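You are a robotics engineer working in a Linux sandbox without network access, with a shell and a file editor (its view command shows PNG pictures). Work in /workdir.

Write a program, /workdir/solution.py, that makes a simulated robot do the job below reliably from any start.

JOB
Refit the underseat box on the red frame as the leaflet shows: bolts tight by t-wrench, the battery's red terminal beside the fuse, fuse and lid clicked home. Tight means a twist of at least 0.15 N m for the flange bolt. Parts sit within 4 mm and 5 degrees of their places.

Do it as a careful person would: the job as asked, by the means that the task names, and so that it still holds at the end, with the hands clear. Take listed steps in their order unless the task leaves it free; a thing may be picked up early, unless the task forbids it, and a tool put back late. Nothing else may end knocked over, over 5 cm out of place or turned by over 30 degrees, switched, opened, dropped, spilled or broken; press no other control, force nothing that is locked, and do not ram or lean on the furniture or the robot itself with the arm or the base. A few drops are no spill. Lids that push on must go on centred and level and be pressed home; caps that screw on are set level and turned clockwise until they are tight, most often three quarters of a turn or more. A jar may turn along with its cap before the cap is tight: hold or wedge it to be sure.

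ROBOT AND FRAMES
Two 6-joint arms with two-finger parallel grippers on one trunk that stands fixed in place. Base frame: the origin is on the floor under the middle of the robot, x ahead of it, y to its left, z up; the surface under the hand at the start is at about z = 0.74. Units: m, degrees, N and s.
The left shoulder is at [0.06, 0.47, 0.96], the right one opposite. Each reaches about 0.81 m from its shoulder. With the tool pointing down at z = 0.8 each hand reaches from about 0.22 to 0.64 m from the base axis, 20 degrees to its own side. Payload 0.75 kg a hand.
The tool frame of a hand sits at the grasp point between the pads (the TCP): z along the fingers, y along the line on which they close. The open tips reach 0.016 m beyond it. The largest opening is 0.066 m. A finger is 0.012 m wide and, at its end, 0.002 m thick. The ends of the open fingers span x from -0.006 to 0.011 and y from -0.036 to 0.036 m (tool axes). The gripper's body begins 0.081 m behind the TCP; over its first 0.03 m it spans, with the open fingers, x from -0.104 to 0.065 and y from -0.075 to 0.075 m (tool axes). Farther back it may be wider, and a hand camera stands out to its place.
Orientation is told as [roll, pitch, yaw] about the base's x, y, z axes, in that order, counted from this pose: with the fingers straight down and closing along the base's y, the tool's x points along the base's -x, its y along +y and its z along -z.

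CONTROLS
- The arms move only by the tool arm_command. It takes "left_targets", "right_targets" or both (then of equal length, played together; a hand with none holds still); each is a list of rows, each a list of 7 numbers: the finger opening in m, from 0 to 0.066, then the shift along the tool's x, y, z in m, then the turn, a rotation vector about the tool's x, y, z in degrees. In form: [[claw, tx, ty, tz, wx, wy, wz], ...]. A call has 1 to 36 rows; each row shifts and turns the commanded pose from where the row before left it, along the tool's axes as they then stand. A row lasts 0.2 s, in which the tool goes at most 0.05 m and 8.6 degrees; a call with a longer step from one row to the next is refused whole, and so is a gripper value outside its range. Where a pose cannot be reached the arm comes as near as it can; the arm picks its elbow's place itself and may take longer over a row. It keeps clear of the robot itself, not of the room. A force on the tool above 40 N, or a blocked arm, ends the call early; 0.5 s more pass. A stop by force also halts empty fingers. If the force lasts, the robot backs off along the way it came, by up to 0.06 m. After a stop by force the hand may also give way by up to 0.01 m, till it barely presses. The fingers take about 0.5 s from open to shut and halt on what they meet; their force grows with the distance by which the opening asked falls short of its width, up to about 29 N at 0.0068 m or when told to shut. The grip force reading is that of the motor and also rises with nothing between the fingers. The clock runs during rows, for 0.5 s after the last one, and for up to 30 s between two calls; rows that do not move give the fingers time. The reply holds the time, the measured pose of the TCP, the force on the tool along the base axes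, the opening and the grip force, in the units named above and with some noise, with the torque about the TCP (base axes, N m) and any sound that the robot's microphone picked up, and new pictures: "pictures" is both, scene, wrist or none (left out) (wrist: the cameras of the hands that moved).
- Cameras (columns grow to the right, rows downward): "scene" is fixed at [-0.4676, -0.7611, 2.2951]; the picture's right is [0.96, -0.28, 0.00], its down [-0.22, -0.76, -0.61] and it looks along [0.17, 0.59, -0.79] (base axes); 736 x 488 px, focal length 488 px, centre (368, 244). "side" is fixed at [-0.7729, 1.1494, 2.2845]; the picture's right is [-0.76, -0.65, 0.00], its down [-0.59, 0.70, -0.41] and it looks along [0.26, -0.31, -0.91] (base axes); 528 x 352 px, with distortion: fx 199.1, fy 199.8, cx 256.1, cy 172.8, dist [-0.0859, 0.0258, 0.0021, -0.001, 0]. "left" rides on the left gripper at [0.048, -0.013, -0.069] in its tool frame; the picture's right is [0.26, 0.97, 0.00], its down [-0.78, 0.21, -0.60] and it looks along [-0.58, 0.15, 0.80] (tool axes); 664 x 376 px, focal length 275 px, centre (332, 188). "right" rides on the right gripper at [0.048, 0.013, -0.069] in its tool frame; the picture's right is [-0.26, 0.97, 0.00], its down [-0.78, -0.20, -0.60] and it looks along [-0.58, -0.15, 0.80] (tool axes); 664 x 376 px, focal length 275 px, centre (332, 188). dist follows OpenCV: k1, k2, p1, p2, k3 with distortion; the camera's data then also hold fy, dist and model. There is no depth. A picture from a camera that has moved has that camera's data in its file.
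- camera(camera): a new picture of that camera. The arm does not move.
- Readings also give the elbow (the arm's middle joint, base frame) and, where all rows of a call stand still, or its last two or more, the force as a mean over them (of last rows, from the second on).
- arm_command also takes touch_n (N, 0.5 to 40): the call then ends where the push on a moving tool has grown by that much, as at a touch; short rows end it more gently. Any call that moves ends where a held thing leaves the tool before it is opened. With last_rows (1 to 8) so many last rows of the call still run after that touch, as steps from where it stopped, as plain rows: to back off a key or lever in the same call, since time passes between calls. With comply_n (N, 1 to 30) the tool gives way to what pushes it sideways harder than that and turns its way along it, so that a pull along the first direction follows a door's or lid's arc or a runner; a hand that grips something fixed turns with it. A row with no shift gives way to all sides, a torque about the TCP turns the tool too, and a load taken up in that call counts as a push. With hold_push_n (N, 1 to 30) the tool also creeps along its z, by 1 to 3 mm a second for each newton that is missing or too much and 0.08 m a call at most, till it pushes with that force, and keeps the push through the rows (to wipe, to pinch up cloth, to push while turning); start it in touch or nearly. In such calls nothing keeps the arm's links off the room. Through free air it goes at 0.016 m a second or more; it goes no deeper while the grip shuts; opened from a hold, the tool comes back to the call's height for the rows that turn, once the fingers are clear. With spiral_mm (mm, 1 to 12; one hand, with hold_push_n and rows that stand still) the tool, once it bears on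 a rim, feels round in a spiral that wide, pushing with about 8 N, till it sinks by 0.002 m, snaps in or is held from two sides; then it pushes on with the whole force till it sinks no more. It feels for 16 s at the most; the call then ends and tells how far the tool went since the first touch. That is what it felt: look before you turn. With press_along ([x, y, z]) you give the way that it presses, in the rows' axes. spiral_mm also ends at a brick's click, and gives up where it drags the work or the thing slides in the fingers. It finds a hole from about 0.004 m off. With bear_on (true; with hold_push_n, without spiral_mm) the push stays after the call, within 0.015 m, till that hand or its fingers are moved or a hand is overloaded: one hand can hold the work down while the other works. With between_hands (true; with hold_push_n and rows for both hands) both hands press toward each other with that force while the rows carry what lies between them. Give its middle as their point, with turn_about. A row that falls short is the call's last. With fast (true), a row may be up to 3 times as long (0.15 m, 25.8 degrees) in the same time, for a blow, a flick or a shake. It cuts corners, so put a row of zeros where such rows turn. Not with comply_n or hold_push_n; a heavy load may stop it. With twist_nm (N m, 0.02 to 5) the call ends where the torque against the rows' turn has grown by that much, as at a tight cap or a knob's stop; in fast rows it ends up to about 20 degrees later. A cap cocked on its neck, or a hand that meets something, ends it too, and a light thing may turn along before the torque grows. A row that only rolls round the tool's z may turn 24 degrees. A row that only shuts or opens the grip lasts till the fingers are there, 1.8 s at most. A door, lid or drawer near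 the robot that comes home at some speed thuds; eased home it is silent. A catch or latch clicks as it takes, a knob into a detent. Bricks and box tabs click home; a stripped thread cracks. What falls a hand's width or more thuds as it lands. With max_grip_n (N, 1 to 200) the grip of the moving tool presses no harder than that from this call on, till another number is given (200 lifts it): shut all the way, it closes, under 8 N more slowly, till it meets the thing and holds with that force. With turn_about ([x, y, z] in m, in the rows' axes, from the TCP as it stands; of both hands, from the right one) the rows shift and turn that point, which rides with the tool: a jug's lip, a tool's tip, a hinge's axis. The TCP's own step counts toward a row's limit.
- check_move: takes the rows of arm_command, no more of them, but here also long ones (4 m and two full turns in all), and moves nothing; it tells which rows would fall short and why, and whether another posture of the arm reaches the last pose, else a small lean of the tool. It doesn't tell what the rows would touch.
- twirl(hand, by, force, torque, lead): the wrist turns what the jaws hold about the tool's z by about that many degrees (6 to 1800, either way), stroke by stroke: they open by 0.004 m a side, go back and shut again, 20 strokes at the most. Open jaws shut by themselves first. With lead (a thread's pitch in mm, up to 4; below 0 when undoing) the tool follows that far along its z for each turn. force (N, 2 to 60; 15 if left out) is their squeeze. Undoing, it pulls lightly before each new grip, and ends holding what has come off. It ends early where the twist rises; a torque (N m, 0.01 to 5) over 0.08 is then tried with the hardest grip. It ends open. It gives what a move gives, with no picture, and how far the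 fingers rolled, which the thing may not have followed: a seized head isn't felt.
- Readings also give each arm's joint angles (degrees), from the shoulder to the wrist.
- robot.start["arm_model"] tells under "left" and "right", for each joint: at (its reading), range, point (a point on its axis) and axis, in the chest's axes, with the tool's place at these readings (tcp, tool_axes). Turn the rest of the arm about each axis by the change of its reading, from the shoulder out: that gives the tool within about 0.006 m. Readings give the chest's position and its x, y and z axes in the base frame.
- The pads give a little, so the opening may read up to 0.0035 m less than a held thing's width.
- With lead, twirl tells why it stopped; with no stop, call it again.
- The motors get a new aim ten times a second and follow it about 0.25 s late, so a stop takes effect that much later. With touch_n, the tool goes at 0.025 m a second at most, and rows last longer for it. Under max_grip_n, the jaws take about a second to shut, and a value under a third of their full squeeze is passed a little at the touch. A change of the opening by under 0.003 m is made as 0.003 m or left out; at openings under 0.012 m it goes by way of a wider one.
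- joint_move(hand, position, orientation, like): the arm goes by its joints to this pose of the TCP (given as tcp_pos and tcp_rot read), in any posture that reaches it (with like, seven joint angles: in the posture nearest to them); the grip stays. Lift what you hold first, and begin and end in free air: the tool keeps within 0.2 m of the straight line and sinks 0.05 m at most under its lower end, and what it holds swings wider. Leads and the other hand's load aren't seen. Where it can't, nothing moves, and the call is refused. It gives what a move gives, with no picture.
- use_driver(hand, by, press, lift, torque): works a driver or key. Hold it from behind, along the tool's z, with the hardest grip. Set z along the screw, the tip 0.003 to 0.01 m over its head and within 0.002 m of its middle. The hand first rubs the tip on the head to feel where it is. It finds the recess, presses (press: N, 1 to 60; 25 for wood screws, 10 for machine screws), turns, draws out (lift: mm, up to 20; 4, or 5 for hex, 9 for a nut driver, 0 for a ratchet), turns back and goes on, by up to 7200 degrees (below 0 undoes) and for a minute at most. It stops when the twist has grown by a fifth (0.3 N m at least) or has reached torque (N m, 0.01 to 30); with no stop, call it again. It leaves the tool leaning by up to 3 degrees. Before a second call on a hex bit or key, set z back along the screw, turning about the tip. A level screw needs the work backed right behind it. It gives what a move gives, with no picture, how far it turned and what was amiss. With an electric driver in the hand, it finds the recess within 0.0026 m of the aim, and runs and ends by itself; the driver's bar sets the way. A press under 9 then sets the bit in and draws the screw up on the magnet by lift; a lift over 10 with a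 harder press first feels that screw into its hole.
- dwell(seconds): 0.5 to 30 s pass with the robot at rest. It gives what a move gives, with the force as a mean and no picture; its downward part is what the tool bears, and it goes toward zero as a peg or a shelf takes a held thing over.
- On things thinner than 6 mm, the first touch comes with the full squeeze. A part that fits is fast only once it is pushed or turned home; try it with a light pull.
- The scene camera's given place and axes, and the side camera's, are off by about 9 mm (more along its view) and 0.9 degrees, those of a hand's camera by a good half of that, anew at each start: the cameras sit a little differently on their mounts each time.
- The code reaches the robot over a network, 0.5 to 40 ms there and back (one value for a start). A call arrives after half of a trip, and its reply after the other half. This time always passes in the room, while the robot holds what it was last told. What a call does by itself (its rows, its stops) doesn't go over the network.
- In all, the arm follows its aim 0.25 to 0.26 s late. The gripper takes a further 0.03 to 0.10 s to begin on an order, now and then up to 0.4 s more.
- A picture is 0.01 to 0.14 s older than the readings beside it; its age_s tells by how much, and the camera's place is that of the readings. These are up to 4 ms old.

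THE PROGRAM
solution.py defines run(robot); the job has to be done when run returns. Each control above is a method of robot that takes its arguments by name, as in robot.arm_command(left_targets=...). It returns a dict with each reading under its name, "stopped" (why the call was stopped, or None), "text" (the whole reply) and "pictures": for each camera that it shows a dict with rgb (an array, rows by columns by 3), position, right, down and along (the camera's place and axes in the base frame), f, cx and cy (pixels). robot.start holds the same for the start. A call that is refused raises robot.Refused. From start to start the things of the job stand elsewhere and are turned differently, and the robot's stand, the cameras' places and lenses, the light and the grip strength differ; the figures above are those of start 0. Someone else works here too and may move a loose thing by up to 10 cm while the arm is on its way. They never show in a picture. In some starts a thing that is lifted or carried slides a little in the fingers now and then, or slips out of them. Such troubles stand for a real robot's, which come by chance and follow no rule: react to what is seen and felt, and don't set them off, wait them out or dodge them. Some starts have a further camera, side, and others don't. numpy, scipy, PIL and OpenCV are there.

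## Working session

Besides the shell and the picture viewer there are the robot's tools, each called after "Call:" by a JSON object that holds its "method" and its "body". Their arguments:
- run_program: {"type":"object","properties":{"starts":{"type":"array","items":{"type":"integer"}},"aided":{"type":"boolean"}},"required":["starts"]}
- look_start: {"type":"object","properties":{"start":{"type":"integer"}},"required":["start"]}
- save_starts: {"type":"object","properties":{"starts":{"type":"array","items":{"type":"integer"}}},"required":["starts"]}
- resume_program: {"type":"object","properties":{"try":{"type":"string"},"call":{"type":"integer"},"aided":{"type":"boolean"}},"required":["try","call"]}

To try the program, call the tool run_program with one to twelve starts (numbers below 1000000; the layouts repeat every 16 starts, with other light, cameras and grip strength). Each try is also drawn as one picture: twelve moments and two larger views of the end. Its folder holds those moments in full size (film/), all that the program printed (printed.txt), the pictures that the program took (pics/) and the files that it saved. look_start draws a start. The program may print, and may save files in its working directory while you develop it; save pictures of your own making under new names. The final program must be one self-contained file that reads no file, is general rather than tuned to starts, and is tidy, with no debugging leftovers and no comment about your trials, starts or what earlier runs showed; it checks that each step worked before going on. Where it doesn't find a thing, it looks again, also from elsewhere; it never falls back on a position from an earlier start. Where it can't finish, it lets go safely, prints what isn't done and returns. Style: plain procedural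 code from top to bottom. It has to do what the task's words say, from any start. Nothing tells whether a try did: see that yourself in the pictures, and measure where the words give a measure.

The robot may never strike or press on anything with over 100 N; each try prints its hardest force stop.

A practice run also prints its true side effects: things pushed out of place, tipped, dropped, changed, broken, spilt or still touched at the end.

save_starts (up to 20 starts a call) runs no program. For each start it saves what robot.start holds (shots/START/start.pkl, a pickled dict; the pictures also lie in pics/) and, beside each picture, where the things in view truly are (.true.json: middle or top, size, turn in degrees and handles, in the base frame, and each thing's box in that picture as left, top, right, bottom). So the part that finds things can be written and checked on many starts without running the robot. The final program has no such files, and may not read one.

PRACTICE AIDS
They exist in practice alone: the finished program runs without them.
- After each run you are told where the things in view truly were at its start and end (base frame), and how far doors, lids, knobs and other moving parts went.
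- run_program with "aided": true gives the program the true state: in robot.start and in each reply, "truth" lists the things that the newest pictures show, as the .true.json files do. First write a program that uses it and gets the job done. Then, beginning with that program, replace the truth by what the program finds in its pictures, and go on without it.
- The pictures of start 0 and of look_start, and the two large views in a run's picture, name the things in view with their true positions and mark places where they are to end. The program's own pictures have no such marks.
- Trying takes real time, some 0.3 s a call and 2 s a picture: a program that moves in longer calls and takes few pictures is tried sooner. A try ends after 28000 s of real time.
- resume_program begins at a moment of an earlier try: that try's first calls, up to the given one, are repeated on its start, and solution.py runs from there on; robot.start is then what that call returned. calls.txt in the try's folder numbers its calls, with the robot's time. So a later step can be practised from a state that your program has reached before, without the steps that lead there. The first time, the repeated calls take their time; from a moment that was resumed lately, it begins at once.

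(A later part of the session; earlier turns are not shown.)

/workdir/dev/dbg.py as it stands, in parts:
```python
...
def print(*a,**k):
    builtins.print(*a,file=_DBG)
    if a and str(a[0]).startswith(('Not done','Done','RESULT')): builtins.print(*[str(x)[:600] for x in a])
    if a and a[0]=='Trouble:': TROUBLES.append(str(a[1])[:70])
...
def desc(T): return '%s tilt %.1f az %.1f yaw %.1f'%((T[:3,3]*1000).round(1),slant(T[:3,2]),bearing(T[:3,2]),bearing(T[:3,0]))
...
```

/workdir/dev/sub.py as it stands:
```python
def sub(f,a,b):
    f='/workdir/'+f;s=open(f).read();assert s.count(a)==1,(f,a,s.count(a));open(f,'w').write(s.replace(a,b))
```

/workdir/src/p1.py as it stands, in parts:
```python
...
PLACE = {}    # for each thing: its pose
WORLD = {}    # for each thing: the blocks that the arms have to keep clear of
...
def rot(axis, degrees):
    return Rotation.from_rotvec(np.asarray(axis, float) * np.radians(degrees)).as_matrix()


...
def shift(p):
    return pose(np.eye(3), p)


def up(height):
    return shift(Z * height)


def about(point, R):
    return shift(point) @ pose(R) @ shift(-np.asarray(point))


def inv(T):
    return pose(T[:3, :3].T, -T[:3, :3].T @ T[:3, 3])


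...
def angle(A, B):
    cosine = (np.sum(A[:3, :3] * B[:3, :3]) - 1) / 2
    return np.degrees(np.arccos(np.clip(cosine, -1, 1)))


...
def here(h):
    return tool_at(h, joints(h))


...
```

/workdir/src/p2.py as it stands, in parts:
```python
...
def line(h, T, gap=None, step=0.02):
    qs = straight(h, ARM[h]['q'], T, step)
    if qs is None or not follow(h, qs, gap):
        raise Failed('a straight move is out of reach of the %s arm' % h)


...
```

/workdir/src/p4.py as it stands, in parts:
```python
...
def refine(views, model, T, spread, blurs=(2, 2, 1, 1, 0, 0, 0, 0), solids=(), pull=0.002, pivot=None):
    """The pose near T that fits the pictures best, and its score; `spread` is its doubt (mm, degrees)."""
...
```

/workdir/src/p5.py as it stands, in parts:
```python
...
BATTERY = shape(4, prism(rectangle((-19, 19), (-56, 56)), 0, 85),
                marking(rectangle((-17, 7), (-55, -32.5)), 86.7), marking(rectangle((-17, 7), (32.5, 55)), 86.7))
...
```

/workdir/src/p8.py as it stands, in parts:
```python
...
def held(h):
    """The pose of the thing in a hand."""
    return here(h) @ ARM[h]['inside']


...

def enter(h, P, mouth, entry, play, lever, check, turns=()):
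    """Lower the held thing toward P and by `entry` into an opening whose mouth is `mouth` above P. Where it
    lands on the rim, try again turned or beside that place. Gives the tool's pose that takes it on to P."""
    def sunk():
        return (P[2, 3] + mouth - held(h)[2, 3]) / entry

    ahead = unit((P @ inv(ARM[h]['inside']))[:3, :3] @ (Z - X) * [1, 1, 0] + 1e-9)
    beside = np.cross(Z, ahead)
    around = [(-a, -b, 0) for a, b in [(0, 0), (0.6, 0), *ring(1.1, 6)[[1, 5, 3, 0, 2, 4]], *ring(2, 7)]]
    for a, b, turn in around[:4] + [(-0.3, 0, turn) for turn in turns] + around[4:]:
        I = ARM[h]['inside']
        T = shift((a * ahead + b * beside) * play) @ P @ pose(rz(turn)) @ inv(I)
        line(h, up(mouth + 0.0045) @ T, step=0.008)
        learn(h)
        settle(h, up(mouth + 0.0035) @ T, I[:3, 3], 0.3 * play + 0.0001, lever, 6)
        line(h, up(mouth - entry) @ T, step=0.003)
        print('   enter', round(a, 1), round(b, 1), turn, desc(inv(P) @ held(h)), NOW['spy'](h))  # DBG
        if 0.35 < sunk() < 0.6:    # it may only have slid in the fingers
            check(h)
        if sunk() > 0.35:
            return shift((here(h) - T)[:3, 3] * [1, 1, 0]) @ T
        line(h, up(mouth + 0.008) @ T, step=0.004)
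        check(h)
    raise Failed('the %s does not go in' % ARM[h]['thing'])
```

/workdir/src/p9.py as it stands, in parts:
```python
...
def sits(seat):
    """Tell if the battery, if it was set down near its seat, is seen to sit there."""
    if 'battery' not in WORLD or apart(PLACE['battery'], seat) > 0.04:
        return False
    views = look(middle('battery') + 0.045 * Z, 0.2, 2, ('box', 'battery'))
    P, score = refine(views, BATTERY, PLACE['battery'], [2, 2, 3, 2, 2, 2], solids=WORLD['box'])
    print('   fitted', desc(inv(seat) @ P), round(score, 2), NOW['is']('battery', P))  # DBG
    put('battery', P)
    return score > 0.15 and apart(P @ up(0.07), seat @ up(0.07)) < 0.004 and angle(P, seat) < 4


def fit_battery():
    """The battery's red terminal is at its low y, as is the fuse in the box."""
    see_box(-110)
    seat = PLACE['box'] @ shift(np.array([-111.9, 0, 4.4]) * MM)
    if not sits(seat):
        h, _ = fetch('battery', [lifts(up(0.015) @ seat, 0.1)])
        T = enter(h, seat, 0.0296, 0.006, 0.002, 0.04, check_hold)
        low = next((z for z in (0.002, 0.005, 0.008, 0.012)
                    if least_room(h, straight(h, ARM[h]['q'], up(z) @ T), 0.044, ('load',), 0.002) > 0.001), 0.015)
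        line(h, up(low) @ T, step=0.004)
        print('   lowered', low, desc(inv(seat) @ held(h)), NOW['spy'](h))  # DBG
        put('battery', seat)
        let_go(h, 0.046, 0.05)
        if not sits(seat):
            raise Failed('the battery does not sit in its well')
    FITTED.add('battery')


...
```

```bash
cd /workdir; cat > tmp/ed.py <<'E'
exec(open('/workdir/dev/sub.py').read())
sub('src/p9.py','''    P, score = refine(views, BATTERY, PLACE['battery'], [2, 2, 3, 2, 2, 2], solids=WORLD['box'])
''','''    starts = [PLACE['battery']] + [up(0.0009 * abs(lean)) @ seat @ about(0.045 * Z, rot(X, lean)) for lean in (-16, -8, 8, 16)]
    P, score = max((refine(views, BATTERY, start, [2, 2, 3, 2, 2, 2], solids=WORLD['box']) for start in starts),
                   key=lambda fit: fit[1] - 0.005 * angle(fit[0], seat))
''')
sub('src/p9.py',"T = enter(h, seat, 0.0296, 0.006, 0.002, 0.04, check_hold)","T = enter(h, seat, 0.0296, 0.006, 0.002, 0.04, check_hold, deeper=0.014)")
sub('src/p8.py','''def enter(h, P, mouth, entry, play, lever, check, turns=()):
    """Lower the held thing toward P and by `entry` into an opening whose mouth is `mouth` above P. Where it
    lands on the rim, try again turned or beside that place. Gives the tool's pose that takes it on to P."""''',
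'''def enter(h, P, mouth, entry, play, lever, check, turns=(), deeper=0):
    """Lower the held thing toward P and by `entry` into an opening whose mouth is `mouth` above P, and then to
    make sure by `deeper`. Where it lands on the rim, try again turned or beside that place. Gives the tool's
    pose that takes it on to P."""''')
sub('src/p8.py','''        if sunk() > 0.35:
            return shift''','''        if sunk() > 0.35 and deeper:
            line(h, up(mouth - deeper) @ shift((here(h) - T)[:3, 3] * [1, 1, 0]) @ T, step=0.003)
            print('   deeper', desc(inv(P) @ held(h)))  # DBG
        if sunk() > max(0.35, (deeper - 0.0055) / entry):
            return shift''')
E
python tmp/ed.py; grep -hE "watch|enter|Trouble|== step" runs/072_start58/debug.txt | cut -c1-190 | sed -n 10,70p
```

```text
   enter 0 0 0 [-0.4 -1.2  0.6] tilt 0.2 az 76.2 yaw -0.4 | TRUE off [ 1.7 -0.4  0.2] yaw -168 tilt 0
== step 6 starting bolt 4 call 600 t 1415.0 cpu 280 pics 190 18:17:59
   enter 0 0 0 [ 0.6  0.2 -1.1] tilt 0.1 az -82.3 yaw -0.1 | TRUE off [ 1.5 -0.9 -0.6] yaw 180 tilt 0
== step 7 tightening bolt 1 call 683 t 1615.2 cpu 325 pics 210 18:19:56
   watch [-2.6  3.   0. ] 0.23 [np.float64(0.179)]
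   enter 0 0 0 [0.1 3.3 7. ] tilt 1.2 az -75.0 yaw -0.1 | TRUE off [ 3.5 -0.6 -0.9] yaw 36 tilt 1
   enter -0.6 0 0 [0.1 2.6 7.3] tilt 1.3 az -69.6 yaw -0.3 | TRUE off [ 5.9 -2.1 -0.5] yaw 35 tilt 0
   enter -0.6 -1.0 0 [1.4 2.9 6.6] tilt 1.1 az -57.7 yaw -0.2 | TRUE off [ 6.1 -2.6 -1.2] yaw 36 tilt 0
   enter -0.6 1.0 0 [-2.1  2.1  7.3] tilt 1.3 az -73.1 yaw -0.0 | TRUE off [ 6.5 -2.3 -0.6] yaw 36 tilt 1
   enter -0.3 0 8 [-0.8  2.6  7.1] tilt 1.2 az -49.4 yaw 7.8 | TRUE off [ 5.5 -2.2 -0.8] yaw 44 tilt 0
   enter -0.3 0 -8 [-1.5  2.2  7.2] tilt 1.2 az -76.4 yaw -7.8 | TRUE off [ 6.1 -2.7 -0.7] yaw 28 tilt 1
   enter -0.3 0 19 [-0.7  2.5  6.9] tilt 1.2 az -59.2 yaw 18.8 | TRUE off [ 5.4 -0.9 -1. ] yaw 55 tilt 1
   enter -0.3 0 -19 [-1.   2.8  6.9] tilt 1.2 az -88.8 yaw -19.1 | TRUE off [ 5.4 -4.3 -0.9] yaw 17 tilt 1
   enter 1.1 -0.0 0 [-1.1  1.8  0.4] tilt 0.3 az -71.8 yaw 0.1 | TRUE off [ 4.6 -1.6 -0.5] yaw 36 tilt 1
   watch [-0.9 -1.2 -1.1] 0.25 [np.float64(0.198)]
   enter 0 0 0 [-0.6 -0.9  0.5] tilt 0.4 az 54.8 yaw -0.1 | TRUE off [ 2.5  0.1 -0.2] yaw -50 tilt 0
== step 8 tightening bolt 2 call 973 t 2124.9 cpu 344 pics 280 18:23:50
   watch [0.  0.9 0.1] 0.27 [np.float64(0.192)]
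   enter 0 0 0 [-2.2 -1.2  6.9] tilt 1.1 az 18.1 yaw -0.1 | TRUE off [ 3.4 -1.3 -3. ] yaw -91 tilt 0
   enter -0.6 0 0 [ 0.1  0.1 -0.4] tilt 0.2 az 8.6 yaw 0.1 | TRUE off [ 3.6 -1.2 -3.3] yaw -91 tilt 1
   watch [-3.7 -0.1 -0.6] 0.26 [np.float64(0.204)]
   enter 0 0 0 [-2.6  0.7  6.8] tilt 1.3 az 38.6 yaw -0.2 | TRUE off [ 5.1 -0.7 -1.7] yaw 156 tilt 0
   enter -0.6 0 0 [-2.1 -0.1  7.3] tilt 1.2 az 44.2 yaw -0.2 | TRUE off [ 6.  -0.8 -1.3] yaw 155 tilt 1
   enter -0.6 -1.0 0 [-0.8 -0.6 -0.4] tilt 0.6 az 69.4 yaw 0.2 | TRUE off [ 6.   0.  -0.9] yaw 153 tilt 1
== step 9 tightening bolt 3 call 1211 t 2559.2 cpu 361 pics 333 18:27:06
   watch [-0.1 -0.3 -0. ] 0.15 [np.float64(0.181)]
   enter 0 0 0 [ 1.  -0.8  1.2] tilt 0.7 az 138.1 yaw 0.1 | TRUE off [ 2.1 -0.2  0.9] yaw 92 tilt 0
   watch [-0.1  2.9 -2.2] 0.22 [np.float64(0.2)]
   enter 0 0 0 [ 2.6 -3.5  7.4] tilt 1.7 az 107.0 yaw 0.2 | TRUE off [ 2.2 -0.7  1.1] yaw -97 tilt 1
   enter -0.6 0 0 [ 2.  -3.6  7.1] tilt 1.7 az 103.8 yaw 0.2 | TRUE off [-1.7  0.8  0.8] yaw -97 tilt 1
   enter -0.6 -1.0 0 [ 0.6 -3.5  7.1] tilt 1.6 az 102.0 yaw 0.0 | TRUE off [-1.8  0.5  0.8] yaw -96 tilt 0
   enter -0.6 1.0 0 [ 2.4 -3.1  7. ] tilt 1.6 az 100.6 yaw 0.0 | TRUE off [-2.   0.3  0.7] yaw -96 tilt 0
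   enter -0.3 0 8 [ 1.5 -3.1  7.3] tilt 2.0 az 113.7 yaw 7.8 | TRUE off [-1.6 -0.2  1. ] yaw -88 tilt 0
   enter -0.3 0 -8 [ 0.8 -2.8  7. ] tilt 1.6 az 102.6 yaw -7.9 | TRUE off [-2.5  0.7  0.7] yaw -104 tilt 1
   enter -0.3 0 19 [ 1.9 -3.1  6.9] tilt 1.7 az 118.3 yaw 19.0 | TRUE off [-3.  -0.9  0.6] yaw -77 tilt 1
   enter -0.3 0 -19 [ 0.6 -2.7  7.2] tilt 1.5 az 87.7 yaw -19.2 | TRUE off [-1.5  1.1  0.9] yaw -115 tilt 0
 ['traced', 'tighten', 'engage', 'enter', 'check_socket']
Trouble: the wrench seems to have slid in the fingers
   watch [ 0.7  0.4 -0.9] 0.16 [np.float64(0.199)]
   enter 0 0 0 [ 0.3 -0.6 -0.1] tilt 0.2 az 105.7 yaw 0.1 | TRUE off [ 1.9 -0.1  1.6] yaw -36 tilt 0
   watch [-1.6 -0.2  1.4] 0.16 [np.float64(0.176)]
   enter 0 0 0 [ 0.6 -2.1  1.3] tilt 0.7 az 84.1 yaw -0.2 | TRUE off [ 3. -1.  3.] yaw -100 tilt 0
== step 10 tightening bolt 4 call 1575 t 3251.3 cpu 394 pics 429 18:32:27
   watch [ 1.8 -0.   2.3] 0.12 [np.float64(0.271)]
   enter 0 0 0 [ 3.3 -1.2  7.8] tilt 1.4 az 154.1 yaw 0.1 | TRUE off [ 4.4 -1.4  1. ] yaw -159 tilt 0
   enter -0.6 0 0 [3.3 0.1 7.9] tilt 1.8 az 151.3 yaw 0.3 | TRUE off [ 4.6 -1.   1.1] yaw -159 tilt 0
   enter -0.6 -1.0 0 [ 3.  -2.7  8. ] tilt 1.5 az 149.5 yaw -0.1 | TRUE off [ 4.7 -0.7  1.1] yaw -159 tilt 0
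   enter -0.6 1.0 0 [3.8 0.1 8.1] tilt 1.6 az 147.8 yaw 0.0 | TRUE off [ 6.2 -1.7  1.2] yaw -159 tilt 1
   enter -0.3 0 8 [ 3.1 -0.9  8. ] tilt 1.6 az 154.8 yaw 8.0 | TRUE off [ 4.  -1.2  1.2] yaw -151 tilt 0
   enter -0.3 0 -8 [ 2.4 -0.5  8. ] tilt 1.4 az 142.7 yaw -7.8 | TRUE off [ 3.6 -1.6  1.2] yaw -167 tilt 0
   enter -0.3 0 19 [ 2.9 -0.2  8.1] tilt 1.6 az 169.0 yaw 19.2 | TRUE off [ 5.6 -0.2  1.3] yaw -140 tilt 1
   enter -0.3 0 -19 [ 2.  -1.3  7.8] tilt 1.4 az 119.3 yaw -19.0 | TRUE off [ 3.7 -1.8  1. ] yaw -178 tilt 0
   enter 1.1 -0.0 0 [ 4.1 -1.7  8.1] tilt 1.5 az 147.1 yaw -0.0 | TRUE off [ 5.4 -2.3  1.3] yaw -159 tilt 0
   enter -1.1 -0.0 0 [ 1.5 -0.8  8.3] tilt 1.5 az 149.5 yaw -0.1 | TRUE off [ 4.5 -1.4  1.5] yaw -160 tilt 0
   enter 0.5 -1.0 0 [ 3.1 -1.4  8.3] tilt 1.7 az 156.6 yaw 0.3 | TRUE off [ 4.1 -1.7  1.4] yaw -159 tilt 0
   enter 0.6 1.0 0 [4.7 2.1 8.5] tilt 1.7 az 165.1 yaw 0.5 | TRUE off [ 4.2 -1.2  1.7] yaw -159 tilt 1
   enter -2.0 -0.0 0 [ 2.2 -0.2  8.3] tilt 1.8 az 156.7 yaw -0.1 | TRUE off [ 4.5 -0.9  1.5] yaw -159 tilt 0
   enter -1.2 -1.6 0 [ 1.5 -2.5  8.7] tilt 1.9 az 155.9 yaw 0.2 | TRUE off [ 4.6 -1.3  1.8] yaw -158 tilt 1
   enter 0.4 -1.9 0 [ 3.8 -2.5  8.7] tilt 1.7 az 166.5 yaw 0.4 | TRUE off [ 4.  -1.9  1.9] yaw -158 tilt 2
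   enter 1.8 -0.9 0 [ 6.4 -3.2  8.7] tilt 1.6 az 153.6 yaw -0.0 | TRUE off [ 4.8 -1.1  1.8] yaw -158 tilt 2
   enter 1.8 0.9 0 [6.4 0.6 8.9] tilt 1.6 az 160.7 yaw 0.4 | TRUE off [ 4.5 -0.9  2.1] yaw -157 tilt 3
```

```bash
cd /workdir; for r in runs/069_* runs/070_* runs/072_*; do grep -hE "^   (watch|enter|wrench|feel)" $r/debug.txt | awk -v r=$r '/watch/{w=$0; n=0; f=1; next} f&&/wrench/&&n==0{t=$0; sub(/.*TRUE off/,"",t)} f&&/enter/{n++; last=$0} f&&n>0&&/feel/{print r, w, "|", t, "| tries", n; f=0}'; done | cut -c1-170 | sed 's/runs\///' | awk '{print}' | sort -t']' -k2 | head -90
```

```text
069_start38    watch [-0.3 -0.1 -0.8] 0.08 [np.float64(0.204)] |  [1.3 1.1 0.2] yaw -39 tilt 1 | tries 2
072_start58    watch [ 0.7  0.4 -0.9] 0.11 [np.float64(0.235)] |  [ 3.2  0.5 -0.9] yaw -138 tilt 1 | tries 5
070_start46    watch [-0.3 -0.3 -0.3] 0.12 [np.float64(0.237)] |  [ 1.3 -0.5  0.8] yaw -106 tilt 1 | tries 3
072_start58    watch [ 1.8 -0.   2.3] 0.12 [np.float64(0.271)] |  [ 4.2 -1.8  2.3] yaw -159 tilt 0 | tries 19
072_start58    watch [-0.7 -0.8  1.9] 0.14 [np.float64(0.25)] |  [-0.8 -0.2  2. ] yaw -160 tilt 0 | tries 2
069_start41    watch [ 0.7 -0.2  0.3] 0.15 [np.float64(0.176)] |  [ 0.1 -0.2  0.4] yaw 134 tilt 1 | tries 9
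072_start58    watch [-0.1 -0.3 -0. ] 0.15 [np.float64(0.181)] |  [ 1.1 -0.6  0.1] yaw 92 tilt 0 | tries 1
069_start44    watch [0.4 0.5 0.4] 0.15 [np.float64(0.208)] |  [0.  0.4 0.3] yaw 34 tilt 0 | tries 3
072_start60    watch [ 1.5 -0.9  0.3] 0.15 [np.float64(0.225)] |  [ 1.2 -0.1 -0.5] yaw 168 tilt 0 | tries 1
072_start58    watch [-1.6 -0.2  1.4] 0.16 [np.float64(0.176)] |  [ 2.6 -0.5  2. ] yaw -100 tilt 1 | tries 1
069_start42    watch [ 0.  -0.1 -0.1] 0.16 [np.float64(0.182)] |  [ 1.1 -1.2  0.1] yaw -113 tilt 1 | tries 1
069_start38    watch [-0.  -0.1 -0.6] 0.16 [np.float64(0.187)] |  [ 0.8  0.8 -0.6] yaw -51 tilt 0 | tries 2
072_start58    watch [ 0.7  0.4 -0.9] 0.16 [np.float64(0.199)] |  [1.5 0.5 1.4] yaw -36 tilt 0 | tries 1
070_start53    watch [ 0.3 -0.2 -0.2] 0.16 [np.float64(0.212)] |  [-0.3  0.6 -0.9] yaw -173 tilt 0 | tries 1
072_start62    watch [ 1.4 -0.4  1.2] 0.16 [np.float64(0.228)] |  [ 1.5 -0.9 -0.4] yaw 22 tilt 1 | tries 1
069_start44    watch [0.3 0.3 0.6] 0.16 [np.float64(0.238)] |  [-0.1  0.1 -0.4] yaw 177 tilt 0 | tries 1
070_start50    watch [ 0.4 -0.1  0.3] 0.16 [np.float64(0.317)] |  [-0.2  0.7 -0.8] yaw 143 tilt 1 | tries 1
072_start89    watch [ 1.4  0.5 -0.3] 0.17 [np.float64(0.179)] |  [-0.5 -0.6 -0.7] yaw -85 tilt 1 | tries 3
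072_start54    watch [-0.1  0.7  0. ] 0.17 [np.float64(0.18)] |  [1.  0.8 1.3] yaw 2 tilt 0 | tries 3
070_start46    watch [0.9 0.7 0.2] 0.17 [np.float64(0.192)] |  [ 0.9  0.6 -0.1] yaw -53 tilt 0 | tries 1
070_start53    watch [1.3 0.  0.5] 0.17 [np.float64(0.231)] |  [-2.1 -1.1 -0.9] yaw 165 tilt 1 | tries 2
072_start54    watch [-0.4 -0.8  0.8] 0.18 [np.float64(0.183)] |  [ 1.   0.5 -0.3] yaw -74 tilt 1 | tries 1
072_start62    watch [-0.  -0.3 -0.6] 0.18 [np.float64(0.195)] |  [ 1.1 -0.1  0.3] yaw -69 tilt 0 | tries 1
069_start44    watch [-0.2 -0.3 -0.4] 0.18 [np.float64(0.196)] |  [-0.5  0.2  0.1] yaw -23 tilt 1 | tries 1
070_start53    watch [0.6 0.3 0.3] 0.18 [np.float64(0.201)] |  [-1.3 -0.2  0.7] yaw -173 tilt 0 | tries 19
072_start60    watch [ 0.1 -1.   0.1] 0.19 [np.float64(0.181)] |  [-0.7  0.3 -1. ] yaw 143 tilt 0 | tries 2
069_start42    watch [-0.3 -0.2  0.5] 0.19 [np.float64(0.182)] |  [ 1.4 -1.5 -0.7] yaw 76 tilt 2 | tries 1
072_start60    watch [ 0.4  0.3 -0.4] 0.19 [np.float64(0.183)] |  [-0.4  0.2 -0.6] yaw 8 tilt 0 | tries 1
072_start56    watch [-0.6  0.4 -0.4] 0.19 [np.float64(0.185)] |  [0.2 1.2 0. ] yaw 43 tilt 1 | tries 1
070_start47    watch [ 0.9 -0.3 -0.5] 0.19 [np.float64(0.188)] |  [ 0.2  0.8 -1.4] yaw 131 tilt 1 | tries 3
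069_start40    watch [ 0.5 -0.9  0.3] 0.19 [np.float64(0.193)] |  [ 0.7  0.7 -1.3] yaw 78 tilt 0 | tries 1
072_start62    watch [ 0.  -0.1  0. ] 0.19 [np.float64(0.194)] |  [ 0.1  0.2 -1.1] yaw -50 tilt 1 | tries 1
070_start48    watch [ 0.4  0.4 -0.6] 0.19 [np.float64(0.197)] |  [-0.8 -0.3  1. ] yaw -28 tilt 0 | tries 1
072_start89    watch [ 0.8 -0.4  0.7] 0.19 [np.float64(0.199)] |  [ 0.  -0.5 -0.8] yaw -112 tilt 0 | tries 1
070_start47    watch [ 0.1 -0.3  1.5] 0.19 [np.float64(0.209)] |  [ 1.5 -0.4 -1. ] yaw 153 tilt 1 | tries 1
070_start53    watch [-0.  -1.1 -0.9] 0.19 [np.float64(0.225)] |  [-0.7 -0.2 -0.6] yaw -5 tilt 0 | tries 1
070_start49    watch [-0.7 -0.3  0.5] 0.19 [np.float64(0.229)] |  [ 0.3  0.3 -1.6] yaw -143 tilt 1 | tries 1
072_start54    watch [-0.4  0.2 -0.7] 0.19 [np.float64(0.244)] |  [0.1 0.7 0.2] yaw 141 tilt 1 | tries 2
072_start54    watch [-0.4 -0.3 -0.9] 0.2 [np.float64(0.183)] |  [ 0.7 -0.2  0.5] yaw 170 tilt 0 | tries 1
072_start51    watch [ 0.5 -0.1 -0.7] 0.2 [np.float64(0.184)] |  [ 0.5 -0.1  0.7] yaw 41 tilt 0 | tries 2
069_start39    watch [ 0.5  1.  -0.8] 0.2 [np.float64(0.186)] |  [ 0.7 -2.2  0.3] yaw -118 tilt 0 | tries 1
072_start56    watch [-0.4 -0.4 -0.4] 0.2 [np.float64(0.187)] |  [-0.2  0.5  0.2] yaw 158 tilt 1 | tries 1
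069_start42    watch [-0.4 -0.3 -0.9] 0.21 [np.float64(0.185)] |  [ 1.3 -0.2 -0.1] yaw 138 tilt 0 | tries 1
069_start40    watch [-0.1  1.2  1.5] 0.21 [np.float64(0.186)] |  [ 0.3  1.6 -1.7] yaw -101 tilt 0 | tries 1
072_start51    watch [ 0.8 -0.4 -0.1] 0.21 [np.float64(0.188)] |  [-0.5  0.4  0.8] yaw 2 tilt 1 | tries 6
069_start39    watch [1.1 0.8 0.4] 0.21 [np.float64(0.189)] |  [ 1.3 -2.  -0.3] yaw 77 tilt 1 | tries 2
072_start56    watch [0.1 0.4 0. ] 0.21 [np.float64(0.191)] |  [0.1 1.9 1.6] yaw -120 tilt 0 | tries 1
070_start61    watch [-0.2 -0.7  0.2] 0.21 [np.float64(0.193)] |  [-0.1  2.1 -1.4] yaw -43 tilt 1 | tries 1
072_start56    watch [-0.5 -0.7  0.5] 0.21 [np.float64(0.194)] |  [ 1.   4.8 -1.5] yaw 123 tilt 1 | tries 2
072_start52    watch [-0.3 -0.7  0.8] 0.21 [np.float64(0.196)] |  [ 0.3 -0.3 -1.7] yaw -55 tilt 1 | tries 1
070_start46    watch [-0.2 -0.4  0.7] 0.21 [np.float64(0.223)] |  [ 2.5 -0.9  0.4] yaw 90 tilt 1 | tries 1
072_start52    watch [ 0.8  0.1 -0.3] 0.22 [np.float64(0.18)] |  [ 0.5 -0.2  0.5] yaw 166 tilt 1 | tries 1
069_start39    watch [ 1.1 -0.   0.8] 0.22 [np.float64(0.181)] |  [ 0.1 -0.8 -0.2] yaw -69 tilt 1 | tries 1
069_start43    watch [ 0.3 -0.4 -1.1] 0.22 [np.float64(0.181)] |  [1.2 0.7 0.1] yaw -64 tilt 0 | tries 1
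070_start53    watch [ 0.4 -0.4 -0.9] 0.22 [np.float64(0.182)] |  [-1.2  0.8  0.8] yaw -28 tilt 1 | tries 1
070_start61    watch [ 1.  -0.2  0.5] 0.22 [np.float64(0.183)] |  [-1.4  1.1 -2.2] yaw -172 tilt 1 | tries 2
072_start89    watch [ 1.1  0.6 -0.4] 0.22 [np.float64(0.185)] |  [-0.3 -1.3 -0.2] yaw 66 tilt 1 | tries 1
069_start43    watch [-0.2 -0.3 -0.3] 0.22 [np.float64(0.186)] |  [ 1.2  0.6 -0.6] yaw 49 tilt 1 | tries 1
072_start51    watch [-0.5 -1.   0.6] 0.22 [np.float64(0.187)] |  [ 0.  -0.2 -1.5] yaw 111 tilt 1 | tries 1
069_start44    watch [ 0.3 -0.2 -0.2] 0.22 [np.float64(0.189)] |  [-0.1 -0.2 -0.3] yaw -159 tilt 0 | tries 2
070_start47    watch [ 0.1 -0.3 -0.4] 0.22 [np.float64(0.196)] |  [ 1.2 -0.2 -1.6] yaw -71 tilt 1 | tries 1
072_start89    watch [-0.5  0.2 -0.1] 0.22 [np.float64(0.197)] |  [ 0.3 -1.1  0.9] yaw 57 tilt 0 | tries 1
069_start41    watch [ 0.6 -0.2 -0.5] 0.22 [np.float64(0.197)] |  [-0.2 -0.1 -0.2] yaw 14 tilt 0 | tries 1
072_start58    watch [-0.1  2.9 -2.2] 0.22 [np.float64(0.2)] |  [ 0.9 -0.1  3. ] yaw -97 tilt 0 | tries 8
070_start49    watch [-0.1  0.4 -0.3] 0.22 [np.float64(0.202)] |  [ 0.   0.7 -0.9] yaw -174 tilt 1 | tries 2
072_start56    watch [0.5 0.2 0. ] 0.22 [np.float64(0.202)] |  [-0.4  1.  -0.3] yaw 53 tilt 0 | tries 1
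072_start51    watch [1.  0.2 0. ] 0.23 [np.float64(0.175)] |  [-0.5 -1.1  0.9] yaw 32 tilt 1 | tries 1
072_start58    watch [-2.6  3.   0. ] 0.23 [np.float64(0.179)] |  [ 2.5 -1.2 -0.7] yaw 36 tilt 0 | tries 9
070_start50    watch [-0.1  0.6 -1.2] 0.23 [np.float64(0.181)] |  [0.7 0.2 0.6] yaw -159 tilt 0 | tries 1
069_start41    watch [0.5 0.5 0.1] 0.23 [np.float64(0.186)] |  [-1.1 -0.5 -0.1] yaw -83 tilt 0 | tries 2
072_start56    watch [-0.5  0.5 -0.8] 0.23 [np.float64(0.187)] |  [0.7 1.3 2. ] yaw -16 tilt 0 | tries 1
069_start38    watch [-0.3  0.7  0.4] 0.23 [np.float64(0.189)] |  [ 0.8  0.8 -1. ] yaw 38 tilt 0 | tries 1
072_start56    watch [ 0.6 -0.6 -0.8] 0.23 [np.float64(0.189)] |  [-0.3  0.4  0.6] yaw 165 tilt 0 | tries 1
070_start50    watch [ 0.7  0.4 -1.1] 0.23 [np.float64(0.19)] |  [-0.1  1.  -0.4] yaw -88 tilt 1 | tries 1
072_start56    watch [-0.  -0.3 -0.5] 0.23 [np.float64(0.192)] |  [-0.2  0.8  1.3] yaw -20 tilt 1 | tries 1
072_start51    watch [-1.5  0.3 -1.4] 0.23 [np.float64(0.194)] |  [ 0.2 -0.4  0.8] yaw 33 tilt 0 | tries 9
070_start48    watch [-0.   1.2 -0.8] 0.23 [np.float64(0.194)] |  [-1.  -1.   0.7] yaw -136 tilt 0 | tries 4
069_start43    watch [ 0.2 -0.3 -0.5] 0.23 [np.float64(0.195)] |  [ 0.8 -0.7  2.4] yaw -44 tilt 0 | tries 3
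070_start61    watch [ 0.6 -0.1  0. ] 0.23 [np.float64(0.196)] |  [-1.   1.1 -1.2] yaw 154 tilt 0 | tries 1
070_start53    watch [-1.3  0.  -0.6] 0.23 [np.float64(0.197)] |  [ 0.2 -0.2 -0.2] yaw -156 tilt 0 | tries 10
070_start61    watch [0.4 0.6 0.5] 0.23 [np.float64(0.199)] |  [-1.3  0.5 -0.2] yaw -8 tilt 0 | tries 1
072_start89    watch [-0.2 -0.1 -0.2] 0.23 [np.float64(0.203)] |  [ 0.5 -0.2 -0.5] yaw 137 tilt 0 | tries 1
070_start48    watch [-0.9 -0.  -0.4] 0.23 [np.float64(0.213)] |  [0.  0.5 3. ] yaw -172 tilt 1 | tries 1
069_start44    watch [-0.6 -0.5  0.4] 0.24 [np.float64(0.19)] |  [0.6 0.6 0.5] yaw -130 tilt 0 | tries 1
069_start40    watch [-0.8  0.8  0.5] 0.24 [np.float64(0.193)] |  [0.5 1.9 0.8] yaw 6 tilt 1 | tries 2
072_start62    watch [0.  0.4 0.2] 0.24 [np.float64(0.194)] |  [ 0.7 -0.1 -1.6] yaw 30 tilt 1 | tries 1
069_start38    watch [ 0.2 -0.  -0.4] 0.24 [np.float64(0.194)] |  [-0.2 -1.1  0.3] yaw 95 tilt 0 | tries 1
069_start44    watch [-0.5  0.8 -0.1] 0.24 [np.float64(0.195)] |  [ 0.7 -0.4  0.1] yaw -119 tilt 0 | tries 2
070_start61    watch [-0.8  0.8 -1. ] 0.24 [np.float64(0.195)] |  [-1.   2.2  1.2] yaw -137 tilt 1 | tries 1
070_start47    watch [ 0.7 -0.5 -0.4] 0.24 [np.float64(0.196)] |  [ 0.5  0.3 -0.6] yaw 5 tilt 1 | tries 1
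```

```bash
cd /workdir; head -30 runs/072_start58/debug.txt | cut -c1-220; echo; head -22 runs/072_start56/debug.txt | cut -c1-220; cat src/p7a.py src/p7.py
```

```text
== step 0 finding the things call 3 t 2.5 cpu 1 pics 0 17:57:29
   found frame [ 445.3 -101.   741. ] tilt 0.1 az 154.2 yaw -90.0 0.42
   found box [ 522.5 -480.1  740.1] tilt 0.3 az -46.3 yaw -136.3 0.48
   found battery [516.8 164.7 739.4] tilt 0.2 az 95.4 yaw -18.6 0.38
   found lid [563.3 339.5 739.3] tilt 0.1 az 127.3 yaw 72.1 0.41
   found rack [336.7 245.1 740.2] tilt 0.0 az -24.9 yaw 0.1 0.45
   found wrench [347.7 390.8 747.3] tilt 0.2 az -174.7 yaw 179.8 0.36
   speck fuse [410. 285. 749.] [398.3 269.1 745.6] tilt 80.9 az 53.0 yaw 47.0 0.87 | TRUE off [3.4 0.5 0.2] yaw -127 tilt 87
   speck bolt 1 [366. 262. 749.] [365.4 265.2 755.6] tilt 99.1 az -106.4 yaw 85.0 0.56 | TRUE off [2.6 0.7 0.7] yaw -104 tilt 100
   speck bolt 1 [368. 366. 749.] [370.1 362.3 756.1] tilt 178.6 az 40.1 yaw -40.7 0.31 | none
   speck bolt 1 [362. 144. 749.] [359.1 142.  757.6] tilt 107.1 az 88.8 yaw -152.2 0.35 | none
   speck bolt 1 [314. 342. 749.] [313.9 343.8 756.5] tilt 178.8 az -58.6 yaw -89.8 0.34 | none
   speck bolt 1 [303. 234. 749.] [299.7 242.9 749.3] tilt 178.4 az -151.7 yaw -91.5 0.79 | TRUE off [ 1.7 -0.1  0.8] yaw 158 tilt 177
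   speck bolt 1 [399. 213. 749.] [400.6 213.1 745.7] tilt 97.8 az 84.2 yaw -66.1 0.55 | TRUE off [ 1.6 -0.4 -1.2] yaw 168 tilt 101
   speck bolt 1 [416. 188. 749.] [413.9 188.  747. ] tilt 102.3 az 163.8 yaw -17.8 0.54 | TRUE off [ 2.4 -0.1  0.1] yaw 164 tilt 100
== step 1 the box on the frame call 104 t 238.7 cpu 81 pics 48 18:03:22
   ring [ 1.5  1.9 -0.4] 0.24
   ring [ 1.  -0.2 -0.3] 0.38
   see box [ 521.8 -479.8  740.7] tilt 0.1 az -18.1 yaw -136.4 0.53 | TRUE off [ 1.  -0.9  2.9] yaw -136 tilt 0
   pre box right [ 445.  -415.6  838.4] tilt 175.6 az -53.1 yaw -142.0 [0.8 0.2 0.1] 0.5 | TRUE off [ 1.7 -0.6  3. ] yaw -136 tilt 0
   settle True 1 [ 0.4 -0.1  0.1] [-0.2 -0.1  0.1]
   settle False 2 [-0.5  1.1  0.4] [0.2 0.2 0.1]
   hold box [  1.9 -11.2 -10.9] tilt 8.1 az 88.4 yaw -0.4 0.6 0.004 tilt 8 | TRUE off [ 1.2 -2.7  4.2] yaw -137 tilt 7
   hold box [ 2.7 -0.4  0.1] tilt 1.3 az -165.8 yaw -0.4 0.41 0.004 tilt 1 | TRUE off [ 1.9 -3.2  4.2] yaw -90 tilt 1
   settle True 0 [-0.4  0.5 -0.3] [0.  0.2 0.1]
   box at 0.135 [ -0.5  -0.6 134.7] tilt 0.2 az 81.6 yaw 0.1 strain 9.57447998504595
   hold box [-0.4 -0.2  0.1] tilt 0.1 az -164.8 yaw -0.0 0.44 0.004 tilt 0 | TRUE off [ 0.8 -1.6  4.4] yaw -89 tilt 1
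   settle True 0 [-0.9 -0.9  2.7] [ 0.1 -0.2  0. ]
   box at 0.122 [  0.8  -0.8 124.7] tilt 0.2 az -69.1 yaw 0.0 strain 9.525606646691047
   hold box [-2.   0.5 -0.1] tilt 0.4 az 10.5 yaw -0.1 0.43 0.004 tilt 1 | TRUE off [ 2.1 -0.2  4.5] yaw -89 tilt 1

== step 0 finding the things call 3 t 2.6 cpu 1 pics 0 17:57:41
   found frame [445.3   0.5 740.7] tilt 0.0 az -154.2 yaw -89.9 0.42
   found box [ 500.2 -384.2  739.3] tilt 0.2 az 10.3 yaw -77.3 0.47
   found battery [521.2 267.9 740.1] tilt 0.1 az 153.4 yaw -153.0 0.48
   found lid [545.5 447.7 740.4] tilt 0.1 az -102.7 yaw 145.9 0.44
   found rack [335.2 345.7 740.4] tilt 0.0 az 162.4 yaw -0.3 0.48
   found wrench [345.4 491.  747. ] tilt 0.1 az 136.2 yaw 180.0 0.35
   speck fuse [418. 276. 749.] [413.9 286.3 746.2] tilt 81.1 az -73.0 yaw -79.4 0.95 | TRUE off [-0.2  0.2  0.8] yaw 106 tilt 87
   speck bolt 1 [282. 333. 749.] [281.7 334.1 746.7] tilt 104.3 az -62.2 yaw 53.5 0.57 | TRUE off [-0.5  0.5 -0.1] yaw -127 tilt 106
   speck bolt 1 [274. 277. 749.] [273.8 285.1 746.7] tilt 108.1 az -86.8 yaw 32.4 0.59 | TRUE off [-0.2  0.6 -0.2] yaw 26 tilt 106
   speck bolt 1 [312. 444. 749.] [313.7 441.9 755.2] tilt 50.1 az -111.4 yaw -109.5 0.22 | none
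   speck bolt 1 [321. 406. 749.] [320.8 405.  755.4] tilt 96.0 az -113.0 yaw 73.6 0.48 | TRUE off [0.  1.5 0.5] yaw -114 tilt 100
   speck bolt 1 [364. 466. 749.] [367.5 455.  754. ] tilt 61.7 az 89.9 yaw 122.1 0.3 | none
   speck bolt 1 [358. 246. 749.] [366.4 249.3 755.2] tilt 107.4 az 179.9 yaw -63.6 0.29 | none
   speck bolt 1 [417. 345. 749.] [413.8 345.2 746.9] tilt 104.9 az -10.3 yaw 103.5 0.51 | TRUE off [-0.7  0.3  0. ] yaw 56 tilt 106
== step 1 the box on the frame call 100 t 234.1 cpu 77 pics 46 18:03:24
   ring [0.2 1.2 0.4] 0.36
   ring [-1.3  0.5 -0.4] 0.33
   see box [ 499.8 -384.2  738.9] tilt 0.1 az 62.9 yaw -77.6 0.55 | TRUE off [-0.1  0.9  1.1] yaw -77 tilt 0
   pre box right [ 405.9 -424.   835.9] tilt 169.2 az 73.0 yaw 97.6 [ 0.2 -0.8 -0. ] 0.54 | TRUE off [0.2 0.  1.1] yaw -77 tilt 0
   settle True 1 [ 0.3 -0.1  0.3] [ 0.  -0.3  0.2]
   settle True 0 [-0.3 -0.1  0.9] [-0. -0. -0.]


def plan_view(view, image, corner, size, z, pixel):
    """An image of a view as seen from above on the level z: rows run along x, columns along y.
    Gives it, the part of it that the view covers, and the map from it to the picture."""
    camera = view['camera']
    to_picture = LENS @ camera[:3, :3].T @ np.c_[Y * pixel, X * pixel, np.r_[corner, z] - camera[:3, 3]]
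    flat, free = (cv2.warpPerspective(layer, to_picture, size[::-1], flags=cv2.INTER_LINEAR | cv2.WARP_INVERSE_MAP)
                  for layer in (image, view['free']))
    rows, columns = np.ogrid[:size[0], :size[1]]
    depth = to_picture[2, 0] * columns + to_picture[2, 1] * rows + to_picture[2, 2]
    return flat, np.uint8((free > 0) & (depth > 0.02) & (depth < 0.65)), to_picture


def features(view):
    """Marks that can be recognised from another side: their rays in the camera's frame, and their looks."""
    corner = on_plane(view['camera'], [[332, 130]], NOW['table'])[0, :2] - 0.4
    grey = cv2.cvtColor(view['rgb'], cv2.COLOR_RGB2GRAY)
    flat, covered, to_picture = plan_view(view, grey, corner, (800, 800), NOW['table'], MM)
    sift = cv2.SIFT_create(2500, contrastThreshold=0.008, edgeThreshold=8, enable_precise_upscale=True)
    found = sift.detect(cv2.GaussianBlur(flat, (0, 0), 0.6), cv2.erode(covered, np.ones((11, 11))))
    keys = [cv2.KeyPoint(*place, size, 0, 0, octave) for place, size, octave
            in sorted({(k.pt, k.size, k.octave) for k in found}) if 2 < size < 18]
    if len(keys) < 2:
        return np.zeros((0, 3)), np.zeros((0, 128), np.float32)
    keys, looks = sift.compute(flat, keys)
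    sights = unit(np.array([(*k.pt, 1) for k in keys]) @ (np.linalg.inv(LENS) @ to_picture).T)
    return sights, np.sqrt(looks / (looks.sum(1, keepdims=True) + 1e-9))


def matches(views):
    """The marks that two views share: for each, the two views' numbers and the two rays."""
    marks = [features(view) for view in views]
    ground = []
    for view, (sights, _) in zip(views, marks):
        d = sights @ view['camera'][:3, :3].T
        ground.append(view['camera'][:3, 3] + d * (NOW['table'] + 0.02 - view['camera'][2, 3]) / d[:, 2:])
    rows = []
    for i, j in combinations(range(len(views)), 2):
        if min(len(ground[i]), len(ground[j])) > 10 and apart(views[i]['camera'], views[j]['camera']) > 0.03:
            alike = marks[i][1] @ marks[j][1].T
            a = np.flatnonzero(alike.max(1) > 0.9)
            alike = alike[a] * (cdist(ground[i][a], ground[j]) < 0.12)
            b, first = alike.argmax(1), alike.max(1)
            mutual = first >= alike.max(0, initial=0)[b]
            alike[np.arange(len(a)), b] = 0
            good = mutual & (first > 0.9) & (1 - first < 0.55 * (1 - alike.max(1)))
            if good.sum() > 7:
                rows += [(i, j, marks[i][0][k], marks[j][0][n], good.sum()) for k, n in zip(a[good], b[good])]
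    return [np.array(column) for column in zip(*rows)]


def meetings(cameras, i, j, sights_i, sights_j):
    """Where the two rays of each match meet, by how many pixels they miss, and the pixels per m of height."""
    a, b = (np.einsum('nij,nj->ni', cameras[k, :3, :3], s) for k, s in ((i, sights_i), (j, sights_j)))
    base, normal = cameras[j, :3, 3] - cameras[i, :3, 3], np.cross(a, b)
    square = np.sum(normal ** 2, 1) + 1e-6
    far_a, far_b = (np.sum(np.cross(base, d) * normal, 1) / square for d in (b, a))
    points = cameras[i, :3, 3] + (a * far_a[:, None] + base + b * far_b[:, None]) / 2
    spread = np.hypot(*(np.linalg.norm(np.cross(base, d), axis=1) for d in (a, b)))
    return points, FOCAL * np.sum(base * normal, 1) / spread, FOCAL * np.sqrt(square) / 0.5


def calibrate(views):
    """Find how each arm leans, how far its joints are off and how its camera sits, so that all views agree
    with each other and with a level bench. Gives the marks' places."""
    i, j, sights_i, sights_j, shared = matches(views)
    doubt = np.tile([1.5, 1.5, 1, 0.3, 0.3, 0.02] + [1, 1, 1, 2.5, 2.5, 2] + [4, 4, 9, 0.3, 0.3, 0.3], 2)

    def observe(x):
        for h, part in zip(HANDS, x.reshape(2, 3, 6)):
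            base = about(SHOULDER[h], rot(part[0, 3:], 1))
            bias = (fk(h, AHEAD) - base @ fk(h, AHEAD + part[1]))[:3, 3] + part[0, :3] * MM
            ARM[h].update(base=base, bias=bias, offsets=part[1], mount=MOUNT[h] @ twist(part[2]))
        cameras = np.array([tool_at(v['hand'], v['q']) @ ARM[v['hand']]['mount'] for v in views])
        points, misses, sharpness = meetings(cameras, i, j, sights_i, sights_j)
        return np.r_[misses, (points[:, 2] - NOW['table']) * sharpness], points

    x = np.zeros(36)
    for scale in (40, 25, 15, 10, 6, 4, 3, 2, 1.5, 1, 0.9, 0.8, 0.8, 0.8):
        slopes = np.transpose([observe(x + step)[0] for step in np.diag(doubt) * 0.01])
        errors, points = observe(x)
        slopes = (slopes - errors[:, None]) / 0.01
        on_bench = (np.abs(points[:, 2] - NOW['table']) < 0.004) * (scale < 1) * 0.5
        weights = np.r_[np.ones(len(i)), on_bench] / np.tile(1 + shared / 20, 2) / (1 + (errors / scale) ** 2) ** 2
        x -= doubt * np.linalg.solve((slopes.T * weights) @ slopes + np.eye(36), (slopes.T * weights) @ errors + x / doubt)
    errors, points = observe(x)
    for view in views:
        place_view(view)
    good = np.abs(errors[:len(i)]) < 1
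    return points[good]


# ------------------------------------------------- survey and calibration

def survey():
    for h in HANDS[::-1]:
        park(h)
    WORLD['unseen'] = UNSEEN
    views = survey_half('left') + survey_half('right')
    del WORLD['unseen']
    return views


def survey_half(h):
    """Pictures of one half of the bench from high up, in postures that differ as much as they can."""
    chosen = [ARM[h]['q']]
    for y, x in product((0.55, 0.4, 0.25, 0.1, -0.05), (0.28, 0.4, 0.52, 0.64)):
        tries = (solve(h, look_pose(h, np.array([x, y * SIDE[h], NOW['table']]), *how), parked(h), 10)
                 for how in RANDOM.uniform((0.26, 0, -180, -180), (0.5, 42, 180, 180), (400, 4)))
        options = [q for q in tries if q is not None and -80 < q[0] * SIDE[h] < 25 and abs(q[3]) < 110
                   and abs(q[4]) > 12 and abs(q[5]) < 130 and 0.02 < clearance(h, q, 0.066) < 0.07]
        options.sort(key=lambda q: np.linalg.norm((q - chosen) * [1, 2, 1.5, 1, 1, 0.5], axis=1).min())
        chosen += options[-1:]
    views, left = [], chosen[1:]
    while left:
        travel(h, left.pop(np.argmin(np.abs(left - ARM[h]['q']).max(1))), 0.066)
        views.append(snap(h))
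    park(h)
    return views
```

```bash
cd /workdir; grep -n "Trouble" -B14 -A22 runs/072_start62/debug.txt | cut -c1-230 | head -120
```

```text
133-   see battery [639.6 102.8 740.1] tilt 0.6 az 167.2 yaw 13.0 0.5 | TRUE off [ 0.2 -0.1 -3.6] yaw 13 tilt 0
134-   pre bolt 4 left [379.1  76.2 760.1] tilt 148.9 az 16.1 yaw -163.9 [-0.3 -0.5 -0.1] 0.26 | TRUE off [-0.9 -0.9  0.5] yaw 78 tilt 100
135-   settle True 3 [ 0.3  0.2 -0.4] [ 0.   0.1 -0.2]
136-   settle True 0 [ 0.4 -0.7  0.9] [-0.3 -0.1 -0.3]
137-   put down bolt 4 [282.  -10.6 747.8] tilt 106.0 az -80.0 yaw 100.0
138-   see bolt 4 [282.9 -13.3 746.9] tilt 104.6 az -82.5 yaw 33.1 0.48 | TRUE off [-0.1  0.1 -0. ] yaw -18 tilt 107
139-   pre bolt 4 right [284.3 -24.  755.8] tilt 130.4 az 97.5 yaw -82.5 [1.  0.8 0.1] 0.36 | TRUE off [0.8 1.  0.1] yaw -18 tilt 107
140-   settle True 3 [ 0.2  0.3 -0.3] [ 0.1  0.2 -0.5]
141-   settle True 0 [ 0.4 -0.3  1.1] [ 0.1  0.3 -0.3]
142-   hold bolt 4 [-0.5  0.8 -0.1] tilt 5.9 az -139.9 yaw -0.3 0.4 0.0125 tilt 100 | TRUE off [1.4 0.4 0.7] yaw -12 tilt 103
143-   hold bolt 4 [-0.2 -0.4 -0.4] tilt 3.9 az 66.5 yaw -0.1 0.47 0.0125 tilt 4 | TRUE off [ 1.5  0.3 -1.5] yaw 117 tilt 4
144-   settle True 5 [-0.   0.2 -0.1] [ 0.6  0.2 -0.3]
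145-   [560 arm_command] stopped in row 6 (right hand): the force on the tool passed its limit at 40 N (the readings are from after the stop); the commanded pose is now the measured one
146- ['traced', 'start_bolt', 'enter', 'line', 'follow', 'send']
147:Trouble: the right arm was stopped in row 6 (right hand): the force on the tool passed its limit at 40 N (the readings are from after the stop); the commanded pose is now the measured one
148-   put down bolt 4 [ 562.6 -442.3  747.8] tilt 106.0 az 180.0 yaw -0.0
149-   ring [-0.6 -1.7  0.6] 0.54
150-   see bolt 4 [ 561.2 -442.5  747.3] tilt 103.3 az -175.3 yaw -61.6 0.57 | TRUE off [ 0.7 -0.5  0.4] yaw -113 tilt 107
151-   pre bolt 4 right [ 549.5 -443.5  755.5] tilt 124.7 az 4.7 yaw -175.3 [-2.7 -0.3 -0.5] 0.39 | TRUE off [-2.1 -0.8 -0.1] yaw -113 tilt 107
152-   settle True 1 [-0.2 -0.5  0.6] [-0.  -0.1 -0. ]
153-   settle True 0 [-0.3 -0.3 -0.1] [ 0.1  0.3 -0.1]
154- ['traced', 'start_bolt', 'fetch', 'take', 'check_hold']
155:Trouble: the bolt 4 is not well in the hand
156-   put down bolt 4 [ 558.4 -443.1  747.2] tilt 103.2 az -176.1 yaw 4.4
157-   ring [-0.8 -1.8  0.4] 0.55
158-   see bolt 4 [ 563.1 -445.7  747. ] tilt 102.7 az 179.7 yaw -69.6 0.58 | TRUE off [-0.4  0.3  0.1] yaw -117 tilt 107
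159-   pre bolt 4 right [ 553.5 -445.7  756.9] tilt 137.3 az -0.3 yaw 179.7 [-1.5 -0.3 -0.1] 0.33 | TRUE off [-1.9 -0.  -0. ] yaw -117 tilt 107
160-   settle True 3 [-0.2  0.  -0.3] [-0.1  0.   0.3]
161-   settle False 2 [ 0.1 -1.1  0.7] [-0.4 -0.4 -0.4]
162-   hold bolt 4 [ 0.8  0.2 -1. ] tilt 3.6 az -38.5 yaw 0.1 0.36 0.0125 tilt 105 | TRUE off [-0.8 -0.4 -0.8] yaw -111 tilt 103
163-   hold bolt 4 [ 0.3  0.1 -0.1] tilt 4.5 az -145.2 yaw -0.2 0.46 0.0125 tilt 4 | TRUE off [ 0.7 -0.6 -0. ] yaw -110 tilt 3
164-   settle True 5 [ 0.  -0.2 -0.1] [ 0.4 -0.  -0.2]
165-   enter 0 0 0 [-0.2 -0.9  1.3] tilt 0.4 az 121.2 yaw -0.0 | TRUE off [ 0.6 -0.7 -0.7] yaw -108 tilt 0
166-   turned [0.9 0.  1. ] tilt 0.5 az -141.2 yaw 65.3 | TRUE off [ 0.6 -0.7 -1. ] yaw -148 tilt 0
167-   started [-0.1  0.2  1.5] tilt 0.8 az -69.0 yaw 29.7 0.33 | TRUE off [-0.4 -0.5 -0.5] yaw -148 tilt 0
168-== step 7 tightening bolt 1 call 633 t 1409.0 cpu 270 pics 209 18:17:47
169-   wrench [394.9 339.8 748.4] tilt 0.1 az -143.4 yaw -0.0 0.42 | TRUE off [-0.2 -0.3  0.4] yaw 0 tilt 0
170-   stand [394.8 339.2 739.9] tilt 0.0 az 0.0 yaw 0.2
171-   wrench [394.3 339.1 749.2] tilt 0.1 az 31.4 yaw -0.0 0.58 | TRUE off [-0.5 -0.8  1.2] yaw 0 tilt 0
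172-   settle True 3 [-0.5  0.3 -0.5] [-0.2  0.3 -0.1]
173-   sweep -126.7256688690258 29.274331130974204
174-   wrench [441.8  33.5 944.6] tilt 0.4 az -128.8 yaw 10.4 0.4 | TRUE off [ 0.4 -1.  -0.4] yaw 11 tilt 0
175-   settle True 3 [ 0.5 -0.   1.1] [0.3 0.2 0.3]
176-   feel 1 [ 1.6 -1.4  7.7] tilt 0.8 az 115.2 yaw 0.1 | TRUE off [ 0.2 -1.1 -0.2] yaw 0 tilt 1
177-   watch [0.  0.4 0.2] 0.24 [np.float64(0.194)]
```

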